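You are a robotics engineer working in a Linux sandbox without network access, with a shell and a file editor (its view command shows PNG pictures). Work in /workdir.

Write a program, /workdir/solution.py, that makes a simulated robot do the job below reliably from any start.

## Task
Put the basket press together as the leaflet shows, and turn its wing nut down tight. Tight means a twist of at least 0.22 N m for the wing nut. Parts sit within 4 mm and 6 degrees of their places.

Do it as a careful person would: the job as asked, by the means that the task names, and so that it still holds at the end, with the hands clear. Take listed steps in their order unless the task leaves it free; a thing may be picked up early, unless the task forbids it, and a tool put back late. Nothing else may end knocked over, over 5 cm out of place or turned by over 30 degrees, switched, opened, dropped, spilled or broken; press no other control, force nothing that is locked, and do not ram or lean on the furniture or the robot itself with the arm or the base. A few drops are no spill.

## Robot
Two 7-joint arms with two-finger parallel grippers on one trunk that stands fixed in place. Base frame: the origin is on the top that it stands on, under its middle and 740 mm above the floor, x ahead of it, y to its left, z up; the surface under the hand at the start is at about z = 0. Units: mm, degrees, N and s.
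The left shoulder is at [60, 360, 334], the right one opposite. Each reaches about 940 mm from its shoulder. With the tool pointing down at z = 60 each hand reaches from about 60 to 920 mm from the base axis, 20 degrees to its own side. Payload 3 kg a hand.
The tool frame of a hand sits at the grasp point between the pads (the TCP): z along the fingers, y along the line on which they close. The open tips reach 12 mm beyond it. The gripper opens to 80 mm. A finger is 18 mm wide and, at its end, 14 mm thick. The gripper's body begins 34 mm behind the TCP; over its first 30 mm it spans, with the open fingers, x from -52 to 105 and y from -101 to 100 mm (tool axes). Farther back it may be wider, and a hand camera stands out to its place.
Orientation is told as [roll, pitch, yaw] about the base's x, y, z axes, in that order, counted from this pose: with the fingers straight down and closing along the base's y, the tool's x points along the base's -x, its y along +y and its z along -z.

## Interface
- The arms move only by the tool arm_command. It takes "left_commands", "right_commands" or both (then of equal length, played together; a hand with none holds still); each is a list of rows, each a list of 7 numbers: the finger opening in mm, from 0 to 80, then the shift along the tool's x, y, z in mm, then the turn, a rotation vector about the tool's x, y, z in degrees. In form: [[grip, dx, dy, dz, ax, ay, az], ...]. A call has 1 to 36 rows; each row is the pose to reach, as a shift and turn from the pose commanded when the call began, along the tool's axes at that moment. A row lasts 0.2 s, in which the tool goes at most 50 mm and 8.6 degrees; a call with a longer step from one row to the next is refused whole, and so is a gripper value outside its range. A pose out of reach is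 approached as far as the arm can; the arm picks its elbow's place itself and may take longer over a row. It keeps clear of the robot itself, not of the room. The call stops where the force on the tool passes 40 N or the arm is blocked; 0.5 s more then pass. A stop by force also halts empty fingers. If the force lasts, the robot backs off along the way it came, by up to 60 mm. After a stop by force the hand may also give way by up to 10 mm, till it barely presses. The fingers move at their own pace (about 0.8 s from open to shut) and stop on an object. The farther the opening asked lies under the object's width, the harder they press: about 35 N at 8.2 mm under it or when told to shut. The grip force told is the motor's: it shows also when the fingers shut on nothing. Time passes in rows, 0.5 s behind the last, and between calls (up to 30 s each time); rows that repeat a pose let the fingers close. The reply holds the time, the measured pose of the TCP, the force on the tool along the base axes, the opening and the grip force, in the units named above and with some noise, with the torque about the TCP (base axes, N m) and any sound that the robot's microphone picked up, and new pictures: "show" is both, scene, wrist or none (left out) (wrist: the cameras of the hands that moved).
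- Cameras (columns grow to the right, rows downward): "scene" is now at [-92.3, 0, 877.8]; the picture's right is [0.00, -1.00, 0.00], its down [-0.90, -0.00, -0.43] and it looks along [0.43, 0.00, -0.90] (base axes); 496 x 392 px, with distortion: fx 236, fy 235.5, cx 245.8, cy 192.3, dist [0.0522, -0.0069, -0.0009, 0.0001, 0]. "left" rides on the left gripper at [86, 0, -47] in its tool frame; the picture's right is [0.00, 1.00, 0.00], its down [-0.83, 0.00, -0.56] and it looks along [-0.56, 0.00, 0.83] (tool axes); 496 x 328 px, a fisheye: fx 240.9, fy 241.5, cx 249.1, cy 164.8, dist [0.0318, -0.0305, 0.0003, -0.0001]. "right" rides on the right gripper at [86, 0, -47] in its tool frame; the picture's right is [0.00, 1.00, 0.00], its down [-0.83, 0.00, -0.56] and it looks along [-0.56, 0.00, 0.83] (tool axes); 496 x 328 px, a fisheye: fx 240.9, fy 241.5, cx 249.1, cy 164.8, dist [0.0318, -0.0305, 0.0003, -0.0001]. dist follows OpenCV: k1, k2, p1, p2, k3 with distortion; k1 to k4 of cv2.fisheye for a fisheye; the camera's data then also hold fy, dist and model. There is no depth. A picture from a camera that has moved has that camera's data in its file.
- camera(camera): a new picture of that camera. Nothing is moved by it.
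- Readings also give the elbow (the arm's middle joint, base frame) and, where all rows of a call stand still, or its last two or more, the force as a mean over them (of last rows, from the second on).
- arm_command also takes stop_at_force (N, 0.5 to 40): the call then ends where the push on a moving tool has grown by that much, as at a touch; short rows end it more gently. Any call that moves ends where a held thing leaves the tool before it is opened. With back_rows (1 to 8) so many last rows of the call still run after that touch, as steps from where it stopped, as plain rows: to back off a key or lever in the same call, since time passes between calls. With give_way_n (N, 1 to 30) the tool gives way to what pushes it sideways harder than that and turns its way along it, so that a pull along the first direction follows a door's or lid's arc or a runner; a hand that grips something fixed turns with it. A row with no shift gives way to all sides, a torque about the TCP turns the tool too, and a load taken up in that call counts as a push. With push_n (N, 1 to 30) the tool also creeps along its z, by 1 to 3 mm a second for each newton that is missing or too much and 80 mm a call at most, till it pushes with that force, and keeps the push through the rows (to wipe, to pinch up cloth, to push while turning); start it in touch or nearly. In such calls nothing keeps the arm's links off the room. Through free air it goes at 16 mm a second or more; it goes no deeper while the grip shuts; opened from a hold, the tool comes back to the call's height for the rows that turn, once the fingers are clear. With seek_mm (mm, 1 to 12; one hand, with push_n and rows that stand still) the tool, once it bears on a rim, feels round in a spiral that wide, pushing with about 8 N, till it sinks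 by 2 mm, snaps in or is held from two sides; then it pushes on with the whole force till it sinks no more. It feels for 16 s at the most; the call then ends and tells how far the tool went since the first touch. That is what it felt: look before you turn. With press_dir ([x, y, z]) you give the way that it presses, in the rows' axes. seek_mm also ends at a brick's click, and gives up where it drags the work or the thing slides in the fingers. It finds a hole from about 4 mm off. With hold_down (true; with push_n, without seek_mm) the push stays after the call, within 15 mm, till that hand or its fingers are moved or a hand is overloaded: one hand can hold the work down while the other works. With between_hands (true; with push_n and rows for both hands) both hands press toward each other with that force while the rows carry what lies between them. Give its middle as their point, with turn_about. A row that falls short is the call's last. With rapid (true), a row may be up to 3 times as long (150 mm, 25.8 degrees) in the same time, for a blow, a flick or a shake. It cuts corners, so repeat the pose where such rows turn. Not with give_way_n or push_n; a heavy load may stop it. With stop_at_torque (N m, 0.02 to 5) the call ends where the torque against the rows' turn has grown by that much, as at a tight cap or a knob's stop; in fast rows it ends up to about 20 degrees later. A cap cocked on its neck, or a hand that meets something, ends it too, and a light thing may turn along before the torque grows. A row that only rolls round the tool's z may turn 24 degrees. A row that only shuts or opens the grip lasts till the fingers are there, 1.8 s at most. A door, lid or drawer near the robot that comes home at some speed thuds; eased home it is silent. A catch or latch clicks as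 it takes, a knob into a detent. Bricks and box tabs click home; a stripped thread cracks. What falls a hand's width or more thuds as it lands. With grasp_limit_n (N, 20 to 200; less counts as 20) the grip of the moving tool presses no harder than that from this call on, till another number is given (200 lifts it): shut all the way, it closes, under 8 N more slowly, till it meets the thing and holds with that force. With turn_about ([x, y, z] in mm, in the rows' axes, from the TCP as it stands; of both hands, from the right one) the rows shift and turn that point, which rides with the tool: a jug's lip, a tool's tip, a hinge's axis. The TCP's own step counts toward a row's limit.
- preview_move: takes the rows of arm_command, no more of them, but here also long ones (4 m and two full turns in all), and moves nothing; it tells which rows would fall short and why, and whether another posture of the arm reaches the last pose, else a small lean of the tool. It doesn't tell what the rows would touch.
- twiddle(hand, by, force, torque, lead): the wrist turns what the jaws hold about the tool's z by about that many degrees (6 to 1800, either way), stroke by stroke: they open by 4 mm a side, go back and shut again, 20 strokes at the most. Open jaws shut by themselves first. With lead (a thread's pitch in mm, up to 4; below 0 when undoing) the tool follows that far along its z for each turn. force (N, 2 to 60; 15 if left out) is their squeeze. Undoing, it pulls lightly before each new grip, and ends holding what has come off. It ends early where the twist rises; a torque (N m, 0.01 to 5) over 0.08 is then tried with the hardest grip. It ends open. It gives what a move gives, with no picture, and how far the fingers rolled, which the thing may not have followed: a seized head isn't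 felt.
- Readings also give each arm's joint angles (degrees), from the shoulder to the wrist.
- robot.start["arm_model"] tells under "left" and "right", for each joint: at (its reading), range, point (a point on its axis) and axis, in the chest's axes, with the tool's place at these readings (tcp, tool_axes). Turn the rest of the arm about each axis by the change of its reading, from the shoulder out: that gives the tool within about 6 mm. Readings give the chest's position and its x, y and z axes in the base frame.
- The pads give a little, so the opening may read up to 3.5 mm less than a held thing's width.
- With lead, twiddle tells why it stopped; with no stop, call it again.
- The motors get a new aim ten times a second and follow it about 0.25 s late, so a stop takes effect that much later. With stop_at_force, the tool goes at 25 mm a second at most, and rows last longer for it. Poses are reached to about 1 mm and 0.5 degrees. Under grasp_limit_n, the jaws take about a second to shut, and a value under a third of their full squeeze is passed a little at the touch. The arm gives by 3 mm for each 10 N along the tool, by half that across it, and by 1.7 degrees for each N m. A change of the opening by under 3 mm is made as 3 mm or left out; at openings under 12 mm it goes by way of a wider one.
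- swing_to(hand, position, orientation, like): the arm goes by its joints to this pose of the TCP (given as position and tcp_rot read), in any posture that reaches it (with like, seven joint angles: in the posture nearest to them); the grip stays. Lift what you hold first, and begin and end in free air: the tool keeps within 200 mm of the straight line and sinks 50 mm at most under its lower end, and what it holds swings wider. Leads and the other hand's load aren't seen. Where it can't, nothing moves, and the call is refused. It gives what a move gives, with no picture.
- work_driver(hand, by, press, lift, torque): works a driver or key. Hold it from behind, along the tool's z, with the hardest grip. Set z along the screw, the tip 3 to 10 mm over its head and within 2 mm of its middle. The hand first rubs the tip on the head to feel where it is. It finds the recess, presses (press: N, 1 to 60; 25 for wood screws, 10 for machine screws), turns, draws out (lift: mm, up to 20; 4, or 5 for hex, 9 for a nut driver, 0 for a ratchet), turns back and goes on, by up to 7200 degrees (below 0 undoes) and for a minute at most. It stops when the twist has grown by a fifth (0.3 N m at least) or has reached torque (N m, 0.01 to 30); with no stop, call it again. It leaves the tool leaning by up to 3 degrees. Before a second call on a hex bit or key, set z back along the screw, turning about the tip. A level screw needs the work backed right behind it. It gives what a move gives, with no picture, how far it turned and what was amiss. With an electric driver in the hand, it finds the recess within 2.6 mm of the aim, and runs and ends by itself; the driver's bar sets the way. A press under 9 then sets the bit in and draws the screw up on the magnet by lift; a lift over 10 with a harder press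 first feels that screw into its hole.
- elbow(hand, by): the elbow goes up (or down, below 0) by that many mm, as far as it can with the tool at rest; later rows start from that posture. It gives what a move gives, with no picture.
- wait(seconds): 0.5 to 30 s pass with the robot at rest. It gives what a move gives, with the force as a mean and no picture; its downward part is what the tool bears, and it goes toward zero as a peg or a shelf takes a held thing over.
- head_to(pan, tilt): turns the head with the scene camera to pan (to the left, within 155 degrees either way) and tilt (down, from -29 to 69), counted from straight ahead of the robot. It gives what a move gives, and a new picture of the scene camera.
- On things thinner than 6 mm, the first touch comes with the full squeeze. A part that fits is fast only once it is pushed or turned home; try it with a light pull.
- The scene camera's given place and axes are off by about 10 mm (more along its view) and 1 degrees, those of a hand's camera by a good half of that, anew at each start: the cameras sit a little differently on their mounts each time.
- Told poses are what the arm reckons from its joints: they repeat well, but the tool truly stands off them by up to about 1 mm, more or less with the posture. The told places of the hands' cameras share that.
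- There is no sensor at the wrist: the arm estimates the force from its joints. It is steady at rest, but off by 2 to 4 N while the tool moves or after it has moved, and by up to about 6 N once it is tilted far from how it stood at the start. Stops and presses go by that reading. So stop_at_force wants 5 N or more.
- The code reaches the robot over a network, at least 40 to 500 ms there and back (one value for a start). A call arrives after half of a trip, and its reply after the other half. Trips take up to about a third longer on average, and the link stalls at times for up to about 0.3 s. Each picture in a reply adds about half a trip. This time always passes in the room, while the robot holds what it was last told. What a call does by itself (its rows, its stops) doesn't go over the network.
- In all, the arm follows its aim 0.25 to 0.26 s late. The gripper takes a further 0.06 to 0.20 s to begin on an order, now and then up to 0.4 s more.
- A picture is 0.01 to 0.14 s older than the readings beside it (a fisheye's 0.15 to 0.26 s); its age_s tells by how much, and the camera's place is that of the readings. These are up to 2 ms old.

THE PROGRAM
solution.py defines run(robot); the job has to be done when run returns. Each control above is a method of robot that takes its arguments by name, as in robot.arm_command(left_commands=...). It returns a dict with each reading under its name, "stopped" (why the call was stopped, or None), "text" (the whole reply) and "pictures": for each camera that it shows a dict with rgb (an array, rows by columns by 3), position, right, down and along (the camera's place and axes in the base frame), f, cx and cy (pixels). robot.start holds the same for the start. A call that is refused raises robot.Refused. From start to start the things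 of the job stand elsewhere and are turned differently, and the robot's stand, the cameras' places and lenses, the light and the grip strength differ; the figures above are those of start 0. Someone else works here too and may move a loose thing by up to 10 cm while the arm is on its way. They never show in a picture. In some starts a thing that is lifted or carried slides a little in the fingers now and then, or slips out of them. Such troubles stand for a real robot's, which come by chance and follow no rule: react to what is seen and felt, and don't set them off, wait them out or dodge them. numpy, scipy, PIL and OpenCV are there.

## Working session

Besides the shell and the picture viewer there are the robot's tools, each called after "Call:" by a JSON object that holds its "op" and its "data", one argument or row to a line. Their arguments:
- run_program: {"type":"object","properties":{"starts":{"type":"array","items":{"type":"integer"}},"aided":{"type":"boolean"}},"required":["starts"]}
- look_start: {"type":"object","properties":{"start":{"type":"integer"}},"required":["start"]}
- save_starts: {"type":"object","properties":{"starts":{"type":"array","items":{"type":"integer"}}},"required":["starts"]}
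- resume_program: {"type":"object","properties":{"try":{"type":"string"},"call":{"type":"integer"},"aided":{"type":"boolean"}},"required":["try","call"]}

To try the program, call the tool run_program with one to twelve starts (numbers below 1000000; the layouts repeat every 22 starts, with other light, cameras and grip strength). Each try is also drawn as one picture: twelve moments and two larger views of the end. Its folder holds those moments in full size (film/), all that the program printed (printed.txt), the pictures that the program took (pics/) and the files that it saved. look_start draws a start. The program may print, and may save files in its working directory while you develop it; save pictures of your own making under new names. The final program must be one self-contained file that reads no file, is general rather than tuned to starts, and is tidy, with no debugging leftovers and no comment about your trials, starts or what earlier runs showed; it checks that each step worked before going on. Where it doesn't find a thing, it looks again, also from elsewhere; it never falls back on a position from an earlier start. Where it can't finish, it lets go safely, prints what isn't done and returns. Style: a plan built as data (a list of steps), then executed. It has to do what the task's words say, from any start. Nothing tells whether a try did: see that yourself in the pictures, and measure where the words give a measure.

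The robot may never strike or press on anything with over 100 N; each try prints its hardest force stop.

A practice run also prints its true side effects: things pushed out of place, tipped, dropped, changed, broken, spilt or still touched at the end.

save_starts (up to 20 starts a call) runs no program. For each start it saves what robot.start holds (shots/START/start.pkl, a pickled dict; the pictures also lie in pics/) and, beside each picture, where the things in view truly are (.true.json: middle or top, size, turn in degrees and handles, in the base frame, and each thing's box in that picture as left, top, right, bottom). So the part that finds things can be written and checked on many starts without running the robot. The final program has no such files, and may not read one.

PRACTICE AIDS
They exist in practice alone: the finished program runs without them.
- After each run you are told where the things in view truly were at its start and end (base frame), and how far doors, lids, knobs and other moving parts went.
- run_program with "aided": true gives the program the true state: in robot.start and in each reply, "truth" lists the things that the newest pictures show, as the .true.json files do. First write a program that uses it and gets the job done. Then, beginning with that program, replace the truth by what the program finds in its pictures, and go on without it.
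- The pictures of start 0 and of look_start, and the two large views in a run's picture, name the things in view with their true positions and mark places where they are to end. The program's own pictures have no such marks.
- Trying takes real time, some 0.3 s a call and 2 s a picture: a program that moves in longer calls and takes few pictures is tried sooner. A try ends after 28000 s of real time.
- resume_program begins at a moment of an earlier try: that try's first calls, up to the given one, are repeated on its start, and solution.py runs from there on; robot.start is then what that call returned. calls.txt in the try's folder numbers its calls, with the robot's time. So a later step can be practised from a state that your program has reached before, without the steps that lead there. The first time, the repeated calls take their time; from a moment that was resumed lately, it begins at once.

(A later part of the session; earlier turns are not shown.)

```bash
cd /workdir && cat src/20_body.py src/35_parts.py
```

```text
# ---------------------------------------------------------------- the robot's body

# The left arm is the mirror image of the right one. Joints and links are given for the right arm stretched
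# upward, from its shoulder: a joint as its axis (1 is y, 2 is z) and its offset from the joint before it.
SHOULDER = np.array([60.0, -360.0, 334.0])
JOINTS = [(2, (0, 0, 0)), (1, (0, 0, 0)), (2, (0, 0, 316)), (1, (82.5, 0, 0)), (2, (-82.5, 0, 384)),
          (1, (0, 0, 0)), (2, (-88, 0, 207))]
JOINT_RANGE = np.array([(-164, 164), (-99, 99), (-164, 164), (6, 174), (-164, 164), (-33, 179), (-209, 119)])
MIRROR = {"right": np.eye(4), "left": np.diag([1.0, -1, 1, 1])}
OTHER = {"left": "right", "right": "left"}
# Balls that cover the arm: link, middle in that link's frame, radius. The last link's frame is the tool's.
BALLS = np.array(
    [(0, 0, -72, 0, 57), (0, 0, -25, -30, 60), (1, 0, 72, 0, 57), (1, 0, 25, 50, 60), (1, 0, 0, 120, 60),
     (1, 0, 0, 170, 60), (2, 0, 0, -100, 60), (2, 15, 10, -55, 55), (2, 82, 58, 0, 55), (3, 0, -58, 0, 55),
     (3, 0, 0, 0, 55), (3, -70, -10, 55, 55), (3, -82, 0, 100, 58), (4, 0, 0, -220, 58), (4, 0, 45, -175, 48),
     (4, 0, 80, -125, 36), (4, 0, 90, -70, 36), (4, 0, 75, 0, 54), (5, 0, 0, 0, 50), (5, -85, 0, 15, 48),
     (5, -85, 0, -35, 50), (6, 0, 0, -140, 48), (6, 38, -50, -128, 28), (6, -38, 0, -60, 26),
     (6, 55, 0, -82, 14), (6, 93, 0, -60, 20), (6, 0, -42, -12, 26), (6, 0, 42, -12, 26), (6, 0, 0, -10, 24)]
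    + [(6, 0, y, z, 34) for y in (-75, -25, 25, 75) for z in (-58, -90)], float)
BALL_LINK, BALL_RADIUS = BALLS[:, 0].astype(int), BALLS[:, 4]
COLUMN = Shape([Tube(0, 72, 0, 40), Tube(0, 58, 40, 334), box(-160, 0, -95, 95, 0, 100)])
MAST = Shape([Tube(0, 70, 0, 150), Tube(0, 35, 150, 900)])
TRUNK = [(COLUMN, shift(60, -360)), (COLUMN, shift(60, 360)), (MAST, np.eye(4))]
CAMERA_MOUNT = frame((86.5, 0, -47.3), np.array([(0, 1, 0), (-0.8274, 0, -0.5616), (-0.5616, 0, 0.8274)]).T)


def spin(axis, degrees):
    """Rotation matrices about y (axis 1) or z (axis 2), for an array of angles."""
    a = np.radians(degrees)
    i, j = (2, 0) if axis == 1 else (0, 1)
    out = np.zeros(np.shape(a) + (3, 3))
    out[..., axis, axis] = 1
    out[..., i, i] = out[..., j, j] = np.cos(a)
    out[..., j, i], out[..., i, j] = np.sin(a), -np.sin(a)
    return out


def link_poses(hand, postures):
    """The poses of the seven links, for each row of joint angles."""
    pose, links = frame(SHOULDER), []
    for (axis, offset), angles in zip(JOINTS, np.atleast_2d(postures).T):
        joint = np.tile(frame(offset), (len(angles), 1, 1))
        joint[:, :3, :3] = spin(axis, angles)
        pose = pose @ joint
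        links.append(pose)
    return MIRROR[hand] @ np.stack(links, axis=1) @ MIRROR[hand]


def arm_balls(hand, postures):
    links = link_poses(hand, postures)[:, BALL_LINK]
    return np.einsum("pbij,bj->pbi", links[..., :3, :3], BALLS[:, 1:4] @ MIRROR[hand][:3, :3]) + links[..., :3, 3]


def postures_for(hand, pose):
    """All postures that give the tool this pose, with the last joint taken in small steps."""
    pose = MIRROR[hand] @ pose @ MIRROR[hand]
    q7 = np.tile(np.arange(*JOINT_RANGE[6], 1.5), 2)
    branch = np.repeat([1, -1], len(q7) // 2)
    link6 = pose[:3, :3] @ spin(2, -q7)
    wrist = pose[:3, 3] - link6 @ JOINTS[6][1] - SHOULDER
    upper, fore = np.add(JOINTS[2][1], JOINTS[3][1]), np.array(JOINTS[4][1])
    straight = angle_between(unit(upper), unit(fore))
    with np.errstate(invalid="ignore"):
        bend = (norm(wrist) ** 2 - upper @ upper - fore @ fore) / (2 * norm(upper) * norm(fore))
        q4 = straight + np.degrees(np.arccos(bend))
        in4, in6 = spin(1, -q4) @ upper + fore, np.einsum("pij,pi->pj", link6, wrist)
        q6 = np.degrees(branch * np.arccos(in4[:, 2] / np.hypot(in6[:, 0], in6[:, 2]))
                        - np.arctan2(in6[:, 0], in6[:, 2]))
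    in5 = np.einsum("pij,pj->pi", spin(1, q6), in6)
    q5 = np.degrees(np.arctan2(0, in4[:, 0]) - np.arctan2(in5[:, 1], in5[:, 0]))
    link3 = link6 @ spin(1, -q6) @ spin(2, -q5) @ spin(1, -q4)
    q1 = np.degrees(np.arctan2(link3[:, 1, 2], link3[:, 0, 2]))
    q2 = np.degrees(np.arccos(np.clip(link3[:, 2, 2], -1, 1)))
    q3 = np.degrees(np.arctan2(link3[:, 2, 1], -link3[:, 2, 0]))
    found = np.r_[np.c_[q1, q2, q3, q4, q5, q6, q7], np.c_[q1 + 180, -q2, q3 + 180, q4, q5, q6, q7]]
    found[:, :6] = (found[:, :6] + 180) % 360 - 180
    return found[((found > JOINT_RANGE[:, 0]) & (found < JOINT_RANGE[:, 1])).all(1)]


def grid(xs, ys, zs):
    return np.stack(np.meshgrid(xs, ys, zs), axis=-1).reshape(-1, 3).astype(float)


HAND_BODY = np.vstack(
    [grid(np.linspace(-18, 18, 7), np.linspace(-100, 100, 33), [-34]),
     grid([-22, 22], np.linspace(-102, 102, 27), [-44]), grid([-28, 28], np.linspace(-102, 102, 15), [-62, -90]),
     grid([-52, -44, -36, -28], np.linspace(-17, 17, 5), [-42]), grid([-52], [-17, 0, 17], [-60, -78]),
     placed(CAMERA_MOUNT, grid([-13, 0, 13], [-13, 0, 13], [0, -13, -27])),
     line((25, 0, -88), (85, 0, -64), 10)[:, :3]])


def finger_points(opening):
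    half = np.vstack([grid([-9, 0, 9], [0, 7, 14], [-4, 4, 12]), grid([-10, 0, 10], [12, 20], [-10]),
                      grid([-10, 0, 10], [18, 26], [-17, -27])]) + (0, opening / 2, 0)
    return np.vstack([half, half * (1, -1, 1)])


def fingers(opening):
    """The fingers as the hand's camera sees them; the edges are those of the black pads."""
    solids, edges = [box(-20, 20, -103, 103, -90, -33)], []
    for side in (-1, 1):
        def y(depth):
            return side * (opening / 2 + depth)
        solids += [box(-9, 9, *sorted((y(0), y(15))), -5.5, 11.5), box(-10, 10, *sorted((y(8), y(27))), -34, -5.5)]
        edges += [line((8.75, y(9.5), -4), (8.75, y(9.5), 10.5), 12), line((8.75, y(1), 10.8), (8.75, y(9), 10.8), 8),
                  line((-8.75, y(1), -4.2), (-8.75, y(7), -4.2), 6)]
    return Shape(solids, edges)
# ---------------------------------------------------------------- the parts, and how they can be held

# twins: the turns after which a part looks the same. lies: the ways in which it lies on a flat top.
# play: how far its pose may differ from these. seats: its places on the press.
# entry: how far it slides from its guide's mouth to its seat. push: the finger opening to push it home with.
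# grips: those with which it can be fitted. pinches: further grips, with which it can only be moved.
Part = namedtuple("Part", "shape twins lies play seats entry push grips pinches")
# pose: the tool's, seen from the part. opening: that of the fingers as they come down on the part.
Grip = namedtuple("Grip", "pose width opening cost")


def spun(step, pose=np.eye(4), whole=360):
    return [turn(z=angle) @ pose for angle in range(0, whole, step)]


def flipped(twins):
    return twins + [turn(y=180) @ twin for twin in twins]


def resting(shape, turns, heights=(0,)):
    """The poses of a shape, turned in these ways, whose lowest point is at one of the heights."""
    return [shift(z=height - placed(pose, shape.surface)[:, 2].min()) @ pose for pose in turns for height in heights]


def grips(at, width, leans=range(-165, 181, 15), backs=(0, 2), cost=0.0):
    """Grips that close along the y axis of a pose, with the tool drawn back from there by each of some lengths.

    The tool leans about that axis, with its camera upward if the lean is above 0.
    """
    return [Grip(at @ turn(y=lean) @ shift(z=back) @ FINGERS_DOWN, width, min(80, width + (10 if k else 16)), cost + k)
            for k, back in enumerate(backs) for lean in leans]


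UPRIGHT, ACROSS = np.eye(4), turn(z=90)
PARTS = {
    "plate": Part(
        PLATE, twins=spun(15), lies=flipped([UPRIGHT]) + spun(45, turn(y=20)), play=(3, 3, 4, 7, 7, 0.1),
        seats=[shift(z=FLOOR_Z + 15)], entry=SPINDLE_TOP - FLOOR_Z, push=18,
        grips=grips(shift(z=15.5), 32, [45]) + grips(shift(z=13), 32, [0], cost=1),
        pinches=grips(shift(z=15.5), 32, [-20, 20, 35]) + grips(shift(z=-4), 72, backs=(0, 4))),
    "block": Part(
        BLOCK, twins=flipped(spun(15)), lies=[UPRIGHT] + spun(15, turn(y=90), 180), play=(3, 3, 3, 5, 5, 0.1),
        seats=[shift(z=FLOOR_Z + 65)], entry=SPINDLE_TOP - FLOOR_Z - 30, push=18,
        grips=grips(shift(z=28), 38, [0], (0, 6)) + grips(shift(z=15), 38, [45, -45, 60, 75, 90], (0, 4), cost=1),
        pinches=grips(shift(z=10), 38, [105, 120, 135], [3]) + grips(turn(x=90), 70, [0], (3, 12))),
    "stave": Part(
        STAVE, twins=flipped(spun(180)), play=(3, 3, 3, 6, 6, 6),
        lies=[way for lie in (UPRIGHT, turn(x=90), turn(y=90)) for way in spun(15, lie, 180)],
        seats=[slot @ shift(z=FLOOR_Z + 42.5) for slot in SLOTS], entry=RING_Z - FLOOR_Z, push=0,
        grips=(grips(shift(z=42), 9, [0], [0]) + grips(shift(z=42.5), 9, [25, -25], [0], cost=2)
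               + grips(shift(z=41), 9, [45], [0], cost=5)),
        pinches=(grips(shift(z=30) @ ACROSS, 28, range(-20, 91, 10), (9.5, 12))
                 + grips(shift(z=30), 9, range(-20, 91, 10), (10, 16)) + grips(ACROSS, 28, [60, 90, 120, 135], (9.5, 12)))),
    "hoop": Part(
        HOOP, twins=spun(15), lies=[UPRIGHT] + spun(45, turn(y=18)), play=(3, 3, 4, 5, 5, 0.1),
        seats=[shift(z=FLOOR_Z + 81)], entry=11, push=80,
        grips=grips(shift(y=51, z=10.5), 16, [0]) + grips(shift(y=-51, z=10.5), 16, [0]),
        pinches=grips(shift(y=51, z=11), 16, [20, 40]) + grips(shift(y=-51, z=11), 16, [20, 40])),
    "collar": Part(
        COLLAR, twins=flipped(spun(15)), lies=[UPRIGHT] + spun(45, turn(y=28)), play=(2, 2, 4, 10, 10, 0.1),
        seats=[shift(z=FLOOR_Z + 105)], entry=SPINDLE_TOP - FLOOR_Z - 100, push=18,
        grips=grips(shift(z=8.5), 32, [0], (0, 2, 3.5)) + grips(shift(z=11), 32, [25, 45], cost=2),
        pinches=grips(UPRIGHT, 32, range(-75, 91, 15), (8, 12))),
    "nut": Part(
        NUT, twins=spun(180), lies=spun(30, whole=180) + spun(30, turn(x=90)), play=(3, 3, 4, 12, 12, 12),
        seats=spun(15, shift(z=FLOOR_Z + 123.5), 180), entry=SPINDLE_TOP - FLOOR_Z - 110, push=None,
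        grips=grips(shift(z=2), 24, [0], (0, 4, 8)) + grips(shift(z=8) @ ACROSS, 58, [0], (0, 4, 8), cost=0.5),
        pinches=grips(shift(z=-1), 24, backs=(5, 9)) + [
            grip for roll in (90, 75, 105) for grip in grips(shift(z=5) @ turn(z=roll), 58, backs=(4, 7, 10),
                                                             cost=abs(roll - 90) / 10)]),
}
```

```bash
cd /workdir && cat src/40_motion.py src/45_planning.py
```

```text
# ---------------------------------------------------------------- moving

EASY_POSTURE = np.array([0, -10, 0, 130, 0, 60, -45])
PARKED = np.array([-35, -20, 0, 125, 0, 75, -45])
Thing = namedtuple("Thing", "shape pose")


def strain(postures):
    """How awkward each posture is."""
    to_limit = np.minimum(postures - JOINT_RANGE[:, 0], JOINT_RANGE[:, 1] - postures)
    return (((postures - EASY_POSTURE) / (90, 70, 60, 90, 70, 90, 150)) ** 2
            + 2 * np.exp(-to_limit / (10, 10, 10, 3, 10, 10, 15))).sum(1)


class Cell:
    """The robot, what it knows of the things round it, and moves that keep clear of them."""

    def __init__(self, robot):
        self.robot, self.reply = robot, robot.start
        self.things, self.held = {}, {}
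        self.grip = {hand: 80.0 for hand in OTHER}
        self.told_mount = {hand: inverse(self.tool(hand)) @ told_eye(robot.start["pictures"][hand]) for hand in OTHER}
        self.mount = dict(self.told_mount)

    def tool(self, hand):
        return tool_pose(self.reply[hand + "_position"], self.reply[hand + "_tcp_rot"])

    def posture(self, hand):
        return np.array(self.reply[hand + "_joint angles"], float)

    def opening(self, hand):
        return self.reply[hand + "_gripper_width"]

    def others(self, *names):
        return [thing for name, thing in self.things.items() if name not in names]

    def look(self, hand):
        picture = self.robot.camera(camera=hand)["pictures"][hand]
        return View(picture, self.told_mount[hand], self.mount[hand], self.opening(hand))

    def run_through(self, hand, poses, **options):
        """Takes the tool through some poses, one for each row. Tells why it stopped short, if it did."""
        rows = [[self.grip[hand], *six_of(inverse(self.tool(hand)) @ pose).tolist()] for pose in poses]
        self.reply = self.robot.arm_command(**{hand + "_commands": rows}, **options)
        return self.reply["stopped"]

    def move(self, hand, pose=None, grip=None, pace=25.0, rest=1, **options):
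        """Goes straight to a pose at pace mm a row and rests there for some rows."""
        self.grip[hand] = self.grip[hand] if grip is None else float(np.clip(grip, 0, 80))
        six = np.zeros(6) if pose is None else six_of(inverse(self.tool(hand)) @ pose)
        count = min(36 - rest, max(1, math.ceil(norm(six[:3]) / pace), math.ceil(norm(six[3:]) / 8)))
        shares = np.minimum(1, np.arange(1, count + rest + 1) / count)
        return self.run_through(hand, self.tool(hand) @ step_of(np.outer(shares, six)), **options)

    def glide(self, hand, pose, pace=20.0):
        """Goes straight to a pose through free air."""
        if self.move(hand, pose, pace=pace):
            raise Trouble(f"the {hand} hand was stopped: {self.reply['stopped']}")

    def feel(self, hand, pose, pace=2.0, force=10):
        """Goes slowly toward a pose till something holds the hand back. Tells how far short of it that is."""
        short = np.inf
        for _ in range(4):
            stopped = self.move(hand, pose, pace=pace, stop_at_force=force)
            short, before = norm((self.tool(hand) - pose)[:3, 3]), short
            if not stopped or short > before - 1:
                break
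        return short

    def in_free_air(self, hand, pose):
        """The pose, or the lowest one above it, at which the hand and its load are well clear of all things."""
        points = [finger_points(self.opening(hand)), HAND_BODY[::3]]
        if hand in self.held:
            points.append(placed(self.held[hand].pose, self.held[hand].shape.surface))
        for rise in range(0, 200, 10):
            if distance_to(self.others(), placed(shift(z=rise) @ pose, np.vstack(points))).min() > 32:
                return shift(z=rise) @ pose
        return pose

    def clearance(self, hand, postures, at_work=False):
        """For each posture, by how much each bit of the arm is clear. At work the hand may come near things."""
        balls = arm_balls(hand, postures)
        outer, inner = BALL_LINK >= 5, BALL_LINK <= 1
        swept = (BALL_LINK >= 2) & ~(at_work & (BALL_LINK == 6) & (BALLS[:, 3] > -100))
        other = arm_balls(OTHER[hand], PARKED if at_work else self.posture(OTHER[hand]))[0]
        room = np.minimum(distance_to(self.others(), balls[:, swept], 110.0), balls[:, swept, 2])
        own = norm(balls[:, outer, None] - balls[:, None, inner]) - BALL_RADIUS[inner]
        gaps = [room - BALL_RADIUS[swept] - 10,
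                own.min(2) - BALL_RADIUS[outer] - 10,
                distance_to(TRUNK, balls[:, BALL_LINK >= 2], 110.0) - BALL_RADIUS[BALL_LINK >= 2] - 10,
                (norm(balls[:, :, None] - other) - BALL_RADIUS).min(2) - BALL_RADIUS - 40]
        if hand in self.held and not at_work:
            shape, pose = self.held[hand]
            load = placed(link_poses(hand, postures)[:, 6] @ pose, shape.surface[::4])
            gaps.append(np.minimum(distance_to(self.others() + TRUNK, load), load[..., 2]) - 10)
        return np.hstack(gaps)

    def choose_posture(self, hand, poses):
        """The easiest posture for the first of some poses from which the arm can go on to the rest, and its cost."""
        later = cost = None
        for pose in poses[::-1]:
            postures = postures_for(hand, pose)
            own = strain(postures)
            postures, own = postures[own < 12], own[own < 12]
            if not len(postures):
                return None, np.inf
            gap = self.clearance(hand, postures, at_work=True).min(1)
            own += np.where(gap < 0, np.inf, 3 * np.exp(-gap.clip(0) / 10))
            if later is not None:
                own = own + (cost + (norm(postures[:, None] - later) / 50) ** 2).min(1)
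            later, cost = postures, own
        return later[cost.argmin()], cost.min() / len(poses)

    def route(self, hand, goal):
        """Postures that lead from the present one to the goal with everything clear."""
        start = self.posture(hand)
        at_ends = self.clearance(hand, np.array([start, goal])) - 3

        def clear(way, margin):
            path = np.vstack([np.linspace(a, b, 2 + int(abs(b - a).max() / 3)) for a, b in zip(way, way[1:])])
            gone = np.r_[0, np.cumsum(norm(np.diff(link_poses(hand, path)[:, 6, :3, 3], axis=0)))][:, None]
            needed = np.minimum(at_ends[0] + gone / 10, at_ends[1] + (gone[-1] - gone) / 10).clip(max=margin)
            return (self.clearance(hand, path) >= needed).all()

        def raised(posture, height):
            pose = shift(z=height) @ link_poses(hand, posture)[0, 6]
            postures = np.vstack([postures_for(hand, pose), EASY_POSTURE])
            return postures[norm(postures - posture).argmin()]
        ways, random = [[]], np.random.default_rng(0)
        for height in (60, 120, 200):
            ways += [[raised((start + goal) / 2, height)], [raised(start, height)], [raised(goal, height)],
                     [raised(start, height), raised(goal, height)]]
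        ways += [[(start + goal + EASY_POSTURE) / 3 + random.normal(size=7) * 20] for _ in range(60)]
        for margin, count in ((15, 13), (3, len(ways))):
            for between in ways[:count]:
                if clear([start, *between, goal], margin):
                    return [*between, goal]
        raise Trouble(f"no clear way for the {hand} arm")

    def travel(self, hand, goal):
        """Brings the arm to a posture."""
        free = self.in_free_air(hand, self.tool(hand))
        if free[2, 3] > self.tool(hand)[2, 3]:
            self.glide(hand, free)
        for posture in self.route(hand, goal):
            start = self.posture(hand)
            hops = math.ceil((abs(posture - start) / (60, 45, 60, 45, 90, 90, 180)).max() - 0.01)
            for like in np.linspace(start, posture, hops + 1)[1:]:
                pose = link_poses(hand, like)[0, 6]
                try:
                    self.reply = self.robot.swing_to(hand=hand, position=pose[:3, 3].tolist(), like=like.tolist(),
                                                     orientation=orientation_of(pose).tolist())
                except self.robot.Refused as refusal:
                    raise Trouble(f"the {hand} arm may not go on: {refusal}")
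                if self.reply["stopped"]:
                    raise Trouble(f"the {hand} arm was stopped: {self.reply['stopped']}")

    def go(self, hand, *poses):
        """Brings the tool to the first of some poses, in a posture that suits all of them."""
        entry = self.in_free_air(hand, poses[0])
        from_above = entry[2, 3] > poses[0][2, 3]
        posture, cost = self.choose_posture(hand, [entry, *poses] if from_above else poses)
        if not np.isfinite(cost):
            raise Trouble(f"the {hand} hand does not reach {poses[0][:3, 3].round()}")
        self.travel(OTHER[hand], PARKED)
        self.travel(hand, posture)
        if from_above:
            self.glide(hand, poses[0])

    def views_of(self, hand, target, distance, count, lean=25):
        """Pictures of a point from well-spread directions, which lean about so far from straight down."""
        if self.grip[hand] < 80 and hand not in self.held:
            self.move(hand, grip=80)
        angles = [(heading, slant) for heading in range(0, 360, 30) for slant in (-30, -15, 5, 25, 45)]
        tools = np.array([viewpoint(target, distance, *pair) for pair in angles])
        ways = (tools @ CAMERA_MOUNT)[:, :3, 2]
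        sight = target - ways[:, None] * np.arange(45, distance, 8)[:, None]
        costs = np.array([strain(postures_for(hand, tool)).min(initial=np.inf) + ((abs(slant) - lean) / 20) ** 2
                          for tool, (_, slant) in zip(tools, angles)])
        costs += 3 * (distance_to(self.others(), sight).min(1) < 5)
        costs[np.minimum(*hand_gaps(self.others(), tools, [80], 40.0)) < 40] = np.inf
        views = []
        while len(views) < count and np.isfinite(costs.min()):
            best = costs.argmin()
            costs[best] = np.inf
            if self.choose_posture(hand, [tools[best]])[1] < 8:
                self.go(hand, tools[best])
                views.append(self.look(hand))
                costs += 10 * np.exp(-(norm(ways - ways[best]) / 0.45) ** 2)
        if not views:
            raise Trouble(f"the {hand} hand cannot look at {np.round(target)}")
        return views


def hand_gaps(things, tools, openings, limit=15.0):
    """By how much the fingers, and the rest of the hand, are clear of the things and the table at each pose."""
    clouds = placed(tools, np.vstack([finger_points(opening) for opening in openings])), placed(tools, HAND_BODY)
    return [np.minimum(distance_to(things, points, limit), points[..., 2]).min(-1) for points in clouds]


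def viewpoint(target, distance, heading, lean):
    """The tool pose whose camera looks at the target toward a heading, leaning so far from straight down."""
    axes = turn(z=heading) @ turn(y=34 - lean) @ FINGERS_DOWN
    return shift(*target) @ frame(axes=(axes @ CAMERA_MOUNT)[:3, :3]) @ shift(z=-distance) @ inverse(CAMERA_MOUNT)
# ---------------------------------------------------------------- planning a carry

STAND_OFF, HOVER = 55.0, 10.0
# taken: the twin in which the part is gripped. target: the part's pose at the end.
Carry = namedtuple("Carry", "cost hand grip taken target")


def loose_of(grip):
    return max(14.0, grip.width + 6)


def lifted(tool):
    return shift(z=22) @ tool @ shift(z=-18)


def least_rise(things, tool, grip, entry):
    """How far above a pose the hand has to stop for want of room, when it comes straight down."""
    rises = np.r_[np.arange(0, 20), np.arange(20, entry + HOVER, 4)]
    tools = np.array([shift(z=rise) @ tool for rise in rises])
    fingers_gap, body_gap = hand_gaps(things, tools, (grip.width, loose_of(grip)))
    blocked = np.flatnonzero((fingers_gap < 0.9) | (body_gap < 3))
    return np.r_[rises, np.inf][blocked.max(initial=-1) + 1]


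def ways_to_take(things, part, pose, grip):
    """Each twin in which the hand has room for this grip: its cost, the tool's poses, and the twin."""
    tools = pose @ np.array(part.twins) @ grip.pose
    from_above = tools[:, 2, 2] < -0.3
    tools, twins = tools[from_above], np.array(part.twins)[from_above]
    sweep = tools[:, None] @ np.array([shift(z=-back) for back in (0, 12, 30, STAND_OFF)])
    fingers_gap, body_gap = (gap.min(1) for gap in hand_gaps(things, sweep, [grip.opening]))
    return [(3 * math.exp(-body_gap[k] / 6), [tool @ shift(z=-STAND_OFF), tool, lifted(tool)], twins[k])
            for k, tool in enumerate(tools) if fingers_gap[k] > 0.3 and body_gap[k] > 3]


def ways_to_put(things, targets, grip, entry):
    """Each target to which the hand has room to bring a part: its cost, the tool's poses, and the target."""
    ways = []
    for target in targets:
        tool = target @ grip.pose
        rise = least_rise(things, tool, grip, entry) if tool[2, 2] < 0.1 else np.inf
        if rise <= max(entry - 4, 1):
            ways.append((rise / 10, [shift(z=entry + HOVER) @ tool, shift(z=rise) @ tool], target))
    return ways


def easiest(cell, hand, ways, limit):
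    """The cost and the outcome of the way that suits this arm best, if it costs less than the limit."""
    best = (limit, None)
    at_least = [cost + np.mean([strain(postures_for(hand, pose)).min(initial=np.inf) for pose in poses])
                for cost, poses, _ in ways]
    for k in np.argsort(at_least):
        cost, poses, outcome = ways[k]
        if at_least[k] < best[0]:
            best = min(best, (cost + cell.choose_posture(hand, poses)[1], outcome), key=lambda way: way[0])
    return best


def plan_carry(cell, name, part, usable, targets, entry):
    """The easiest way to bring a part to one of the targets with one of the usable grips, or None."""
    pose, best = cell.things[name].pose, Carry(30.0, None, None, None, None)
    for grip in sorted(usable, key=lambda grip: grip.cost):
        takes = ways_to_take(cell.others(), part, pose, grip) if grip.cost + 1 < best.cost else []
        for hand in sorted(OTHER, reverse=bool(pose[1, 3] < 0)):
            take_cost, taken = easiest(cell, hand, takes, best.cost - grip.cost - 0.5)
            if taken is not None:
                puts = ways_to_put(cell.others(name), targets, grip, entry)
                put_cost, target = easiest(cell, hand, puts, best.cost - grip.cost - take_cost)
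                if target is not None:
                    best = Carry(grip.cost + take_cost + put_cost, hand, grip, taken, target)
    return best if best.hand else None


def free_spots(cell, name):
    """A few well-spread places on the table or on the fittings' board that have room for a part."""
    shape, pose = cell.things[name]
    spots = grid(np.arange(240, 520, 20), np.arange(-440, 121, 20), [0, 10])
    footprint = spots[:, None] + np.vstack([(0, 0, 0), circle(45, 0)[::4, :3]])
    level_top = abs(np.minimum(distance_to(cell.others(name), footprint + (0, 0, 5)), footprint[..., 2] + 5) - 5) < 1
    room = distance_to(cell.others("board"), spots + (0, 0, 15), 150.0) * level_top.all(1)
    return spread_out(spots[np.argsort(-room)[:min(25, (room > 50).sum())]], 3)
```

```bash
cd /workdir && cat src/50_finding.py src/55_job.py
```

```text
# ---------------------------------------------------------------- finding things

HALVES = {"right": (90, 630, -630, 0), "left": (90, 630, 0, 630)}
LOOKOUTS = {"right": [(230, -200), (440, -200), (440, -360), (440, -520), (230, -520), (230, -360)],
            "left": [(270, 170), (440, 170), (440, 380), (270, 380)]}
STAVES = [f"stave {k + 1}" for k in range(8)]
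FITTINGS = ["plate", "collar", "nut", "hoop", "block"]
SEEN, SURE = 0.25, 0.4


def part_of(name):
    return PARTS[name.split()[0]]


def around(point, reach):
    return point[0] - reach, point[0] + reach, point[1] - reach, point[1] + reach


def hand_for(point):
    return "left" if point[1] > 0 else "right"


class Scout(Cell):
    """Finds out where the things are, and keeps that up to date."""

    def __init__(self, robot):
        super().__init__(robot)
        self.fitted, self.last_seen = {}, {}

    @property
    def press(self):
        return self.things["press"].pose

    def set_press(self, pose):
        self.things["press"] = Thing(PRESS, pose)
        for name, seat in self.fitted.items():
            self.things[name] = Thing(part_of(name).shape, pose @ seat)

    def set_part(self, name, pose):
        """Notes where a loose part is seen: upright if it nearly is, and not sunk into what it lies on."""
        shape = part_of(name).shape
        if shape.radius * norm(pose[:3, 2] - (0, 0, 1)) < 1.8:
            pose = shift(z=pose[2, 3]) @ level(pose)
        points = placed(pose, shape.surface)
        boards = [thing for thing in self.others() if thing.shape in (BOARD, RACK)]
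        sunk = -min(0, points[:, 2].min(), distance_to(boards, points).min())
        self.things[name] = Thing(shape, shift(z=min(sunk, 5)) @ pose)
        self.last_seen[name] = pose[:2, 3]

    def find_press(self):
        """Finds the press and the leaflet from high up, and how the cameras truly sit on the hands."""
        self.things["unseen"] = Thing(KEEP_OUT, shift(x=420))
        views = []
        for hand, y in (("left", 40), ("right", -40)):
            new = [self.views_of(hand, (300, y, 0), 430, 1, lean=0)[0]]
            self.go(hand, viewpoint((560, y, 100), 420, 0, 36))
            new.append(self.look(hand))
            self.mount[hand] = mount_from_fingers(self.mount[hand], new)
            views += new
        for name, shape, rests, area in (
                ("press", PRESS, spun(10, whole=180), (120, 480, -270, 180)),
                ("leaflet", LEAFLET, [turn(z=a) for a in range(-8, 9, 2)], (480, 750, -240, 210))):
            pose, score = sightings(shape, rests, (4, 4, 1, 0.1, 0.1, 2), area, views, count=3)[0]
            self.things[name] = Thing(shape, pose)
        del self.things["unseen"]

    def calibrate(self, hand):
        views = self.views_of(hand, self.press[:3, 3] + (0, 0, 60), 220, 4)
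        pose, score = track(PRESS, self.press, (2, 2, 1, 0.1, 0.1, 2), views)
        self.mount[hand] = fit_mount(self.mount[hand], views, pose)
        self.set_press(track(PRESS, pose, (1, 1, 1, 0.1, 0.1, 1), views, rounds=0)[0])

    def look_over(self, hand):
        """Views of one side of the table, and the pose of the board there."""
        views = [self.views_of(hand, (x, y, 20), 280, 1, lean=0)[0] for x, y in LOOKOUTS[hand]]
        board, score = sightings(BOARD, [turn(z=a) for a in range(-12, 13, 3)], (4, 4, 0.3, 0.05, 0.05, 2),
                                 HALVES[hand], views, count=3)[0]
        self.things["beyond the " + hand] = Thing(KEEP_OUT, board @ turn(z=90 * np.sign(board[1, 3])) @ shift(x=400))
        return views, level(board)

    def find_staves(self):
        views, rack = self.look_over("left")
        rest = frame((0, 0, 52.5), rack[:3, :3]) @ ACROSS
        found = sightings(STAVE, [rest], (3, 3, 1, 0.5, 0.5, 0.5), around(rack[:2, 3], 135), views, count=20)
        poses = [pose for pose, score in found[:len(STAVES)] if score > SEEN]
        poses.sort(key=lambda pose: norm((pose - self.press)[:2, 3]))
        self.things.update({name: Thing(STAVE, pose) for name, pose in zip(STAVES, poses)}, rack=Thing(RACK, rack))

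    def find_fittings(self):
        views, board = self.look_over("right")
        for name, shape, least in (("glass", GLASS, 0.45), ("holder", HOLDER, 0.53)):
            found = sightings(shape, [UPRIGHT], (2, 2, 2, 0.1, 0.1, 0.1), (90, 630, -810, -270), views)
            self.things.update({f"{name} {k}": Thing(shape, pose) for k, (pose, score) in enumerate(found)
                                if score > least})
        for name in FITTINGS:
            part = PARTS[name]
            found = sightings(part.shape, resting(part.shape, part.lies, [5]), part.play, HALVES["right"], views,
                              self.others(), 8)
            self.things.update({name: Thing(part.shape, pose) for pose, score in found[:1] if score > SEEN})
        self.things["board"] = Thing(BOARD, board)

    def inspect(self, name, guess):
        """Looks closely at where a part is thought to be. Tells whether it is there."""
        part = part_of(name)
        self.things[name] = Thing(part.shape, guess)
        views = self.views_of(hand_for(guess[:3, 3]), guess[:3, 3], 135 + part.shape.radius, 2)
        del self.things[name]
        rests = resting(part.shape, part.lies, [placed(guess, part.shape.surface)[:, 2].min().clip(2)])
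        found = sightings(part.shape, rests, part.play, around(guess[:2, 3], 15), views, self.others(), 3, [guess])
        if found and found[0][1] > SURE:
            self.set_part(name, found[0][0])
        return name in self.things

    def locate(self, name):
        """Finds a loose part: where it was last, else round there, else farther and farther off."""
        part = part_of(name)
        if name in self.things:
            self.last_seen[name] = self.things[name].pose[:2, 3]
            if self.inspect(name, self.things[name].pose):
                return
        last = self.last_seen.get(name, (350, 250 if part.shape is STAVE else -250))
        spots = grid([200, 380, 560], np.arange(-540, 541, 180), [0])[:, :2]
        for spot in [last, *sorted(spots, key=lambda spot: norm(spot - last))]:
            try:
                views = self.views_of(hand_for(spot), (*spot, 20), 300, 3, lean=15)
                found = sightings(part.shape, resting(part.shape, part.lies, [5, 22]), part.play, around(spot, 135),
                                  views, self.others(), 10)
                if any(self.inspect(name, pose) for pose, score in found[:2] if score > SEEN + 0.05):
                    return
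            except Trouble as trouble:
                print(f"While looking for the {name}: {trouble}")
        raise Trouble(f"the {name} is nowhere to be seen")
# ---------------------------------------------------------------- the job

class Job(Scout):
    """Handles the parts."""

    def take(self, name, carry):
        hand, grip, (shape, pose) = carry.hand, carry.grip, self.things[name]
        tool = pose @ carry.taken @ grip.pose
        self.go(hand, tool @ shift(z=-STAND_OFF), tool, lifted(tool))
        self.move(hand, grip=grip.opening, rest=0)
        pose, score = follow(shape, pose, (4, 4, 2, 1.5, 1.5, 3), [self.look(hand)], self.others(name),
                             shift(*pose[:3, 3]))
        if score < 0.35:
            raise Trouble(f"the {name} is no longer where it was")
        self.set_part(name, pose)
        pose = self.things[name].pose
        tool = pose @ carry.taken @ grip.pose
        self.glide(hand, tool @ shift(z=-35))
        if self.feel(hand, tool, pace=3, force=8) > 4:
            self.move(hand, tool @ shift(z=-STAND_OFF))
            raise Trouble(f"something is in the way of the fingers at the {name}")
        self.move(hand, grip=0, rest=4)
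        tool = self.tool(hand)
        self.held[hand] = Thing(shape, inverse(tool) @ pose @ carry.taken)
        del self.things[name]
        if shape is STAVE:
            # A wiggle keeps the light rack from coming up with the stave.
            self.run_through(hand, [shift(z=0.55 * k) @ tool @ shift(y=1.0 - k // 2 % 2 * 2) for k in range(1, 35)])
        self.move(hand, lifted(tool), pace=6)
        self.check_hold(hand, grip, 3)

    def check_hold(self, hand, grip, swing):
        """Makes sure that the hand still holds its part, and sees how. Returns the view."""
        if not -5 < self.opening(hand) - grip.width < 3:
            raise Trouble("nothing is held as planned")
        view = self.look(hand)
        shape, pose = self.held[hand]
        pose, score = follow(shape, view.tool @ pose, (2.5, 1.5, 2.5, 1.5, swing, 1.5), [view], self.others(), view.tool)
        self.held[hand] = Thing(shape, inverse(view.tool) @ pose)
        return view

    def bring(self, carry, entry):
        tool = carry.target @ carry.grip.pose
        above = shift(z=entry + HOVER) @ tool
        self.go(carry.hand, self.in_free_air(carry.hand, above), above,
                shift(z=least_rise(self.others(), tool, carry.grip, entry)) @ tool)

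    def let_go(self, hand, grip):
        self.move(hand, grip=loose_of(grip), rest=3)
        del self.held[hand]

    def set_down(self, name, carry):
        hand = carry.hand
        self.bring(carry, 0)
        self.check_hold(hand, carry.grip, 5)
        shape, in_hand = self.held[hand]
        tool = carry.target @ inverse(in_hand)
        self.glide(hand, shift(z=6) @ tool, pace=10)
        self.move(hand, shift(z=-3) @ tool, pace=0.8, stop_at_force=6)
        self.let_go(hand, carry.grip)
        self.move(hand, grip=carry.grip.opening)
        self.glide(hand, self.tool(hand) @ shift(z=-STAND_OFF), pace=8)
        self.things[name] = Thing(shape, carry.target)

    def aim(self, name, carry, seat):
        hand, grip, part = carry.hand, carry.grip, part_of(name)
        above = shift(z=part.entry + HOVER)
        for swing in (5, 0.5, 0.5):
            view = self.check_hold(hand, grip, swing)
            load = (part.shape, view.tool @ self.held[hand].pose)
            pose, score = track(PRESS, level(self.press), (1.5, 1.5, 1, 0.15, 0.15, 0.5), [view], self.others("press") + [load], 2)
            self.set_press(pose)
            tool = self.press @ seat @ inverse(self.held[hand].pose)
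            error = six_of(inverse(self.tool(hand)) @ above @ tool)
            self.glide(hand, above @ tool, pace=12)
            if norm(error) < 1.5:
                break
        return tool

    def insert(self, name, carry):
        hand, grip, part = carry.hand, carry.grip, part_of(name)
        seat = inverse(self.press) @ carry.target
        self.bring(carry, part.entry)
        for dx, dy in ((0, 0), (0, 0), (3, 0), (-3, 0), (0, 2), (0, -2)):
            self.aim(name, carry, seat)
            tool = self.press @ seat @ shift(dx, dy) @ inverse(self.held[hand].pose)
            rise = min(least_rise(self.others(), tool, grip, part.entry), part.entry - 4)
            inside = max(rise, part.entry - 10)
            if self.feel(hand, shift(z=inside) @ tool, pace=1.5) < 1.5:
                break
            self.glide(hand, self.in_free_air(hand, self.tool(hand)), pace=8)
        else:
            raise Trouble(f"the {name} does not go in")
        if rise < inside:
            self.feel(hand, shift(z=rise + 1) @ tool, pace=4)
        self.let_go(hand, grip)
        self.fitted[name] = seat
        self.set_press(self.press)

    def push_home(self, name, hand):
        """Pushes a part down with the fingertips, and feels by that whether it sits at the right height."""
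        shape, pose = self.things[name]
        top = placed(self.fitted[name], shape.surface)[:, 2].max()
        tool = frame((*pose[:2, 3], 0), self.tool(hand)[:3, :3])
        tool[2, 3] = top - placed(tool, grid([-9, 9], [0], [12]))[:, 2].min()
        above = shift(z=SPINDLE_TOP + 8 - top if shape is HOOP else 8) @ tool
        self.glide(hand, shift(z=above[2, 3] - self.tool(hand)[2, 3]) @ self.tool(hand), pace=8)
        self.move(hand, above, grip=part_of(name).push, rest=4)
        self.feel(hand, shift(z=-6) @ tool, pace=1.2)
        excess = self.tool(hand)[2, 3] - tool[2, 3]
        print("  PUSHED", name, round(excess, 1))
        self.glide(hand, above, pace=8)
        self.glide(hand, above @ shift(z=-STAND_OFF))
        if abs(excess) > 2.5:
            del self.fitted[name]
            self.things[name] = Thing(shape, shift(z=max(excess, 0)) @ pose)
            raise Trouble(f"the {name} is felt {excess:.0f} mm above its seat")

    def plan_fit(self, name):
        part = part_of(name)
        free = [seat for seat in part.seats if all(norm((seat - other)[:3, 3]) > 5 for other in self.fitted.values())]
        targets = [self.press @ seat @ twin for seat in (free[:1] if part.shape is STAVE else free) for twin in part.twins]
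        return plan_carry(self, name, part, part.grips, targets, part.entry)

    def plan_shift(self, name):
        part = part_of(name)
        spots = free_spots(self, name)
        as_it_lies = frame(axes=self.things[name].pose[:3, :3])
        for tilts in ([UPRIGHT], [] if part.shape is STAVE else [turn(x=20), turn(y=20)], [as_it_lies]):
            rests = resting(part.shape, [way for tilt in tilts for way in spun(30, tilt)], [0.2])
            targets = [shift(*spot) @ rest for spot in spots for rest in rests]
            carry = plan_carry(self, name, part, part.grips + part.pinches, targets, 0)
            if carry:
                return carry
        raise Trouble(f"there is no way to take the {name}")

    def pick_up(self, name):
        """Gets a part into a hand so that it can be fitted, if need be by standing it up elsewhere first."""
        for _ in range(3):
            self.locate(name)
            carry = self.plan_fit(name)
            if carry:
                self.take(name, carry)
                return carry
            carry = self.plan_shift(name)
            self.take(name, carry)
            self.set_down(name, carry)
        raise Trouble(f"the {name} cannot be held so as to fit it")

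    def fit(self, name):
        carry = self.pick_up(name)
        self.insert(name, carry)
        self.push_home(name, carry.hand)
```

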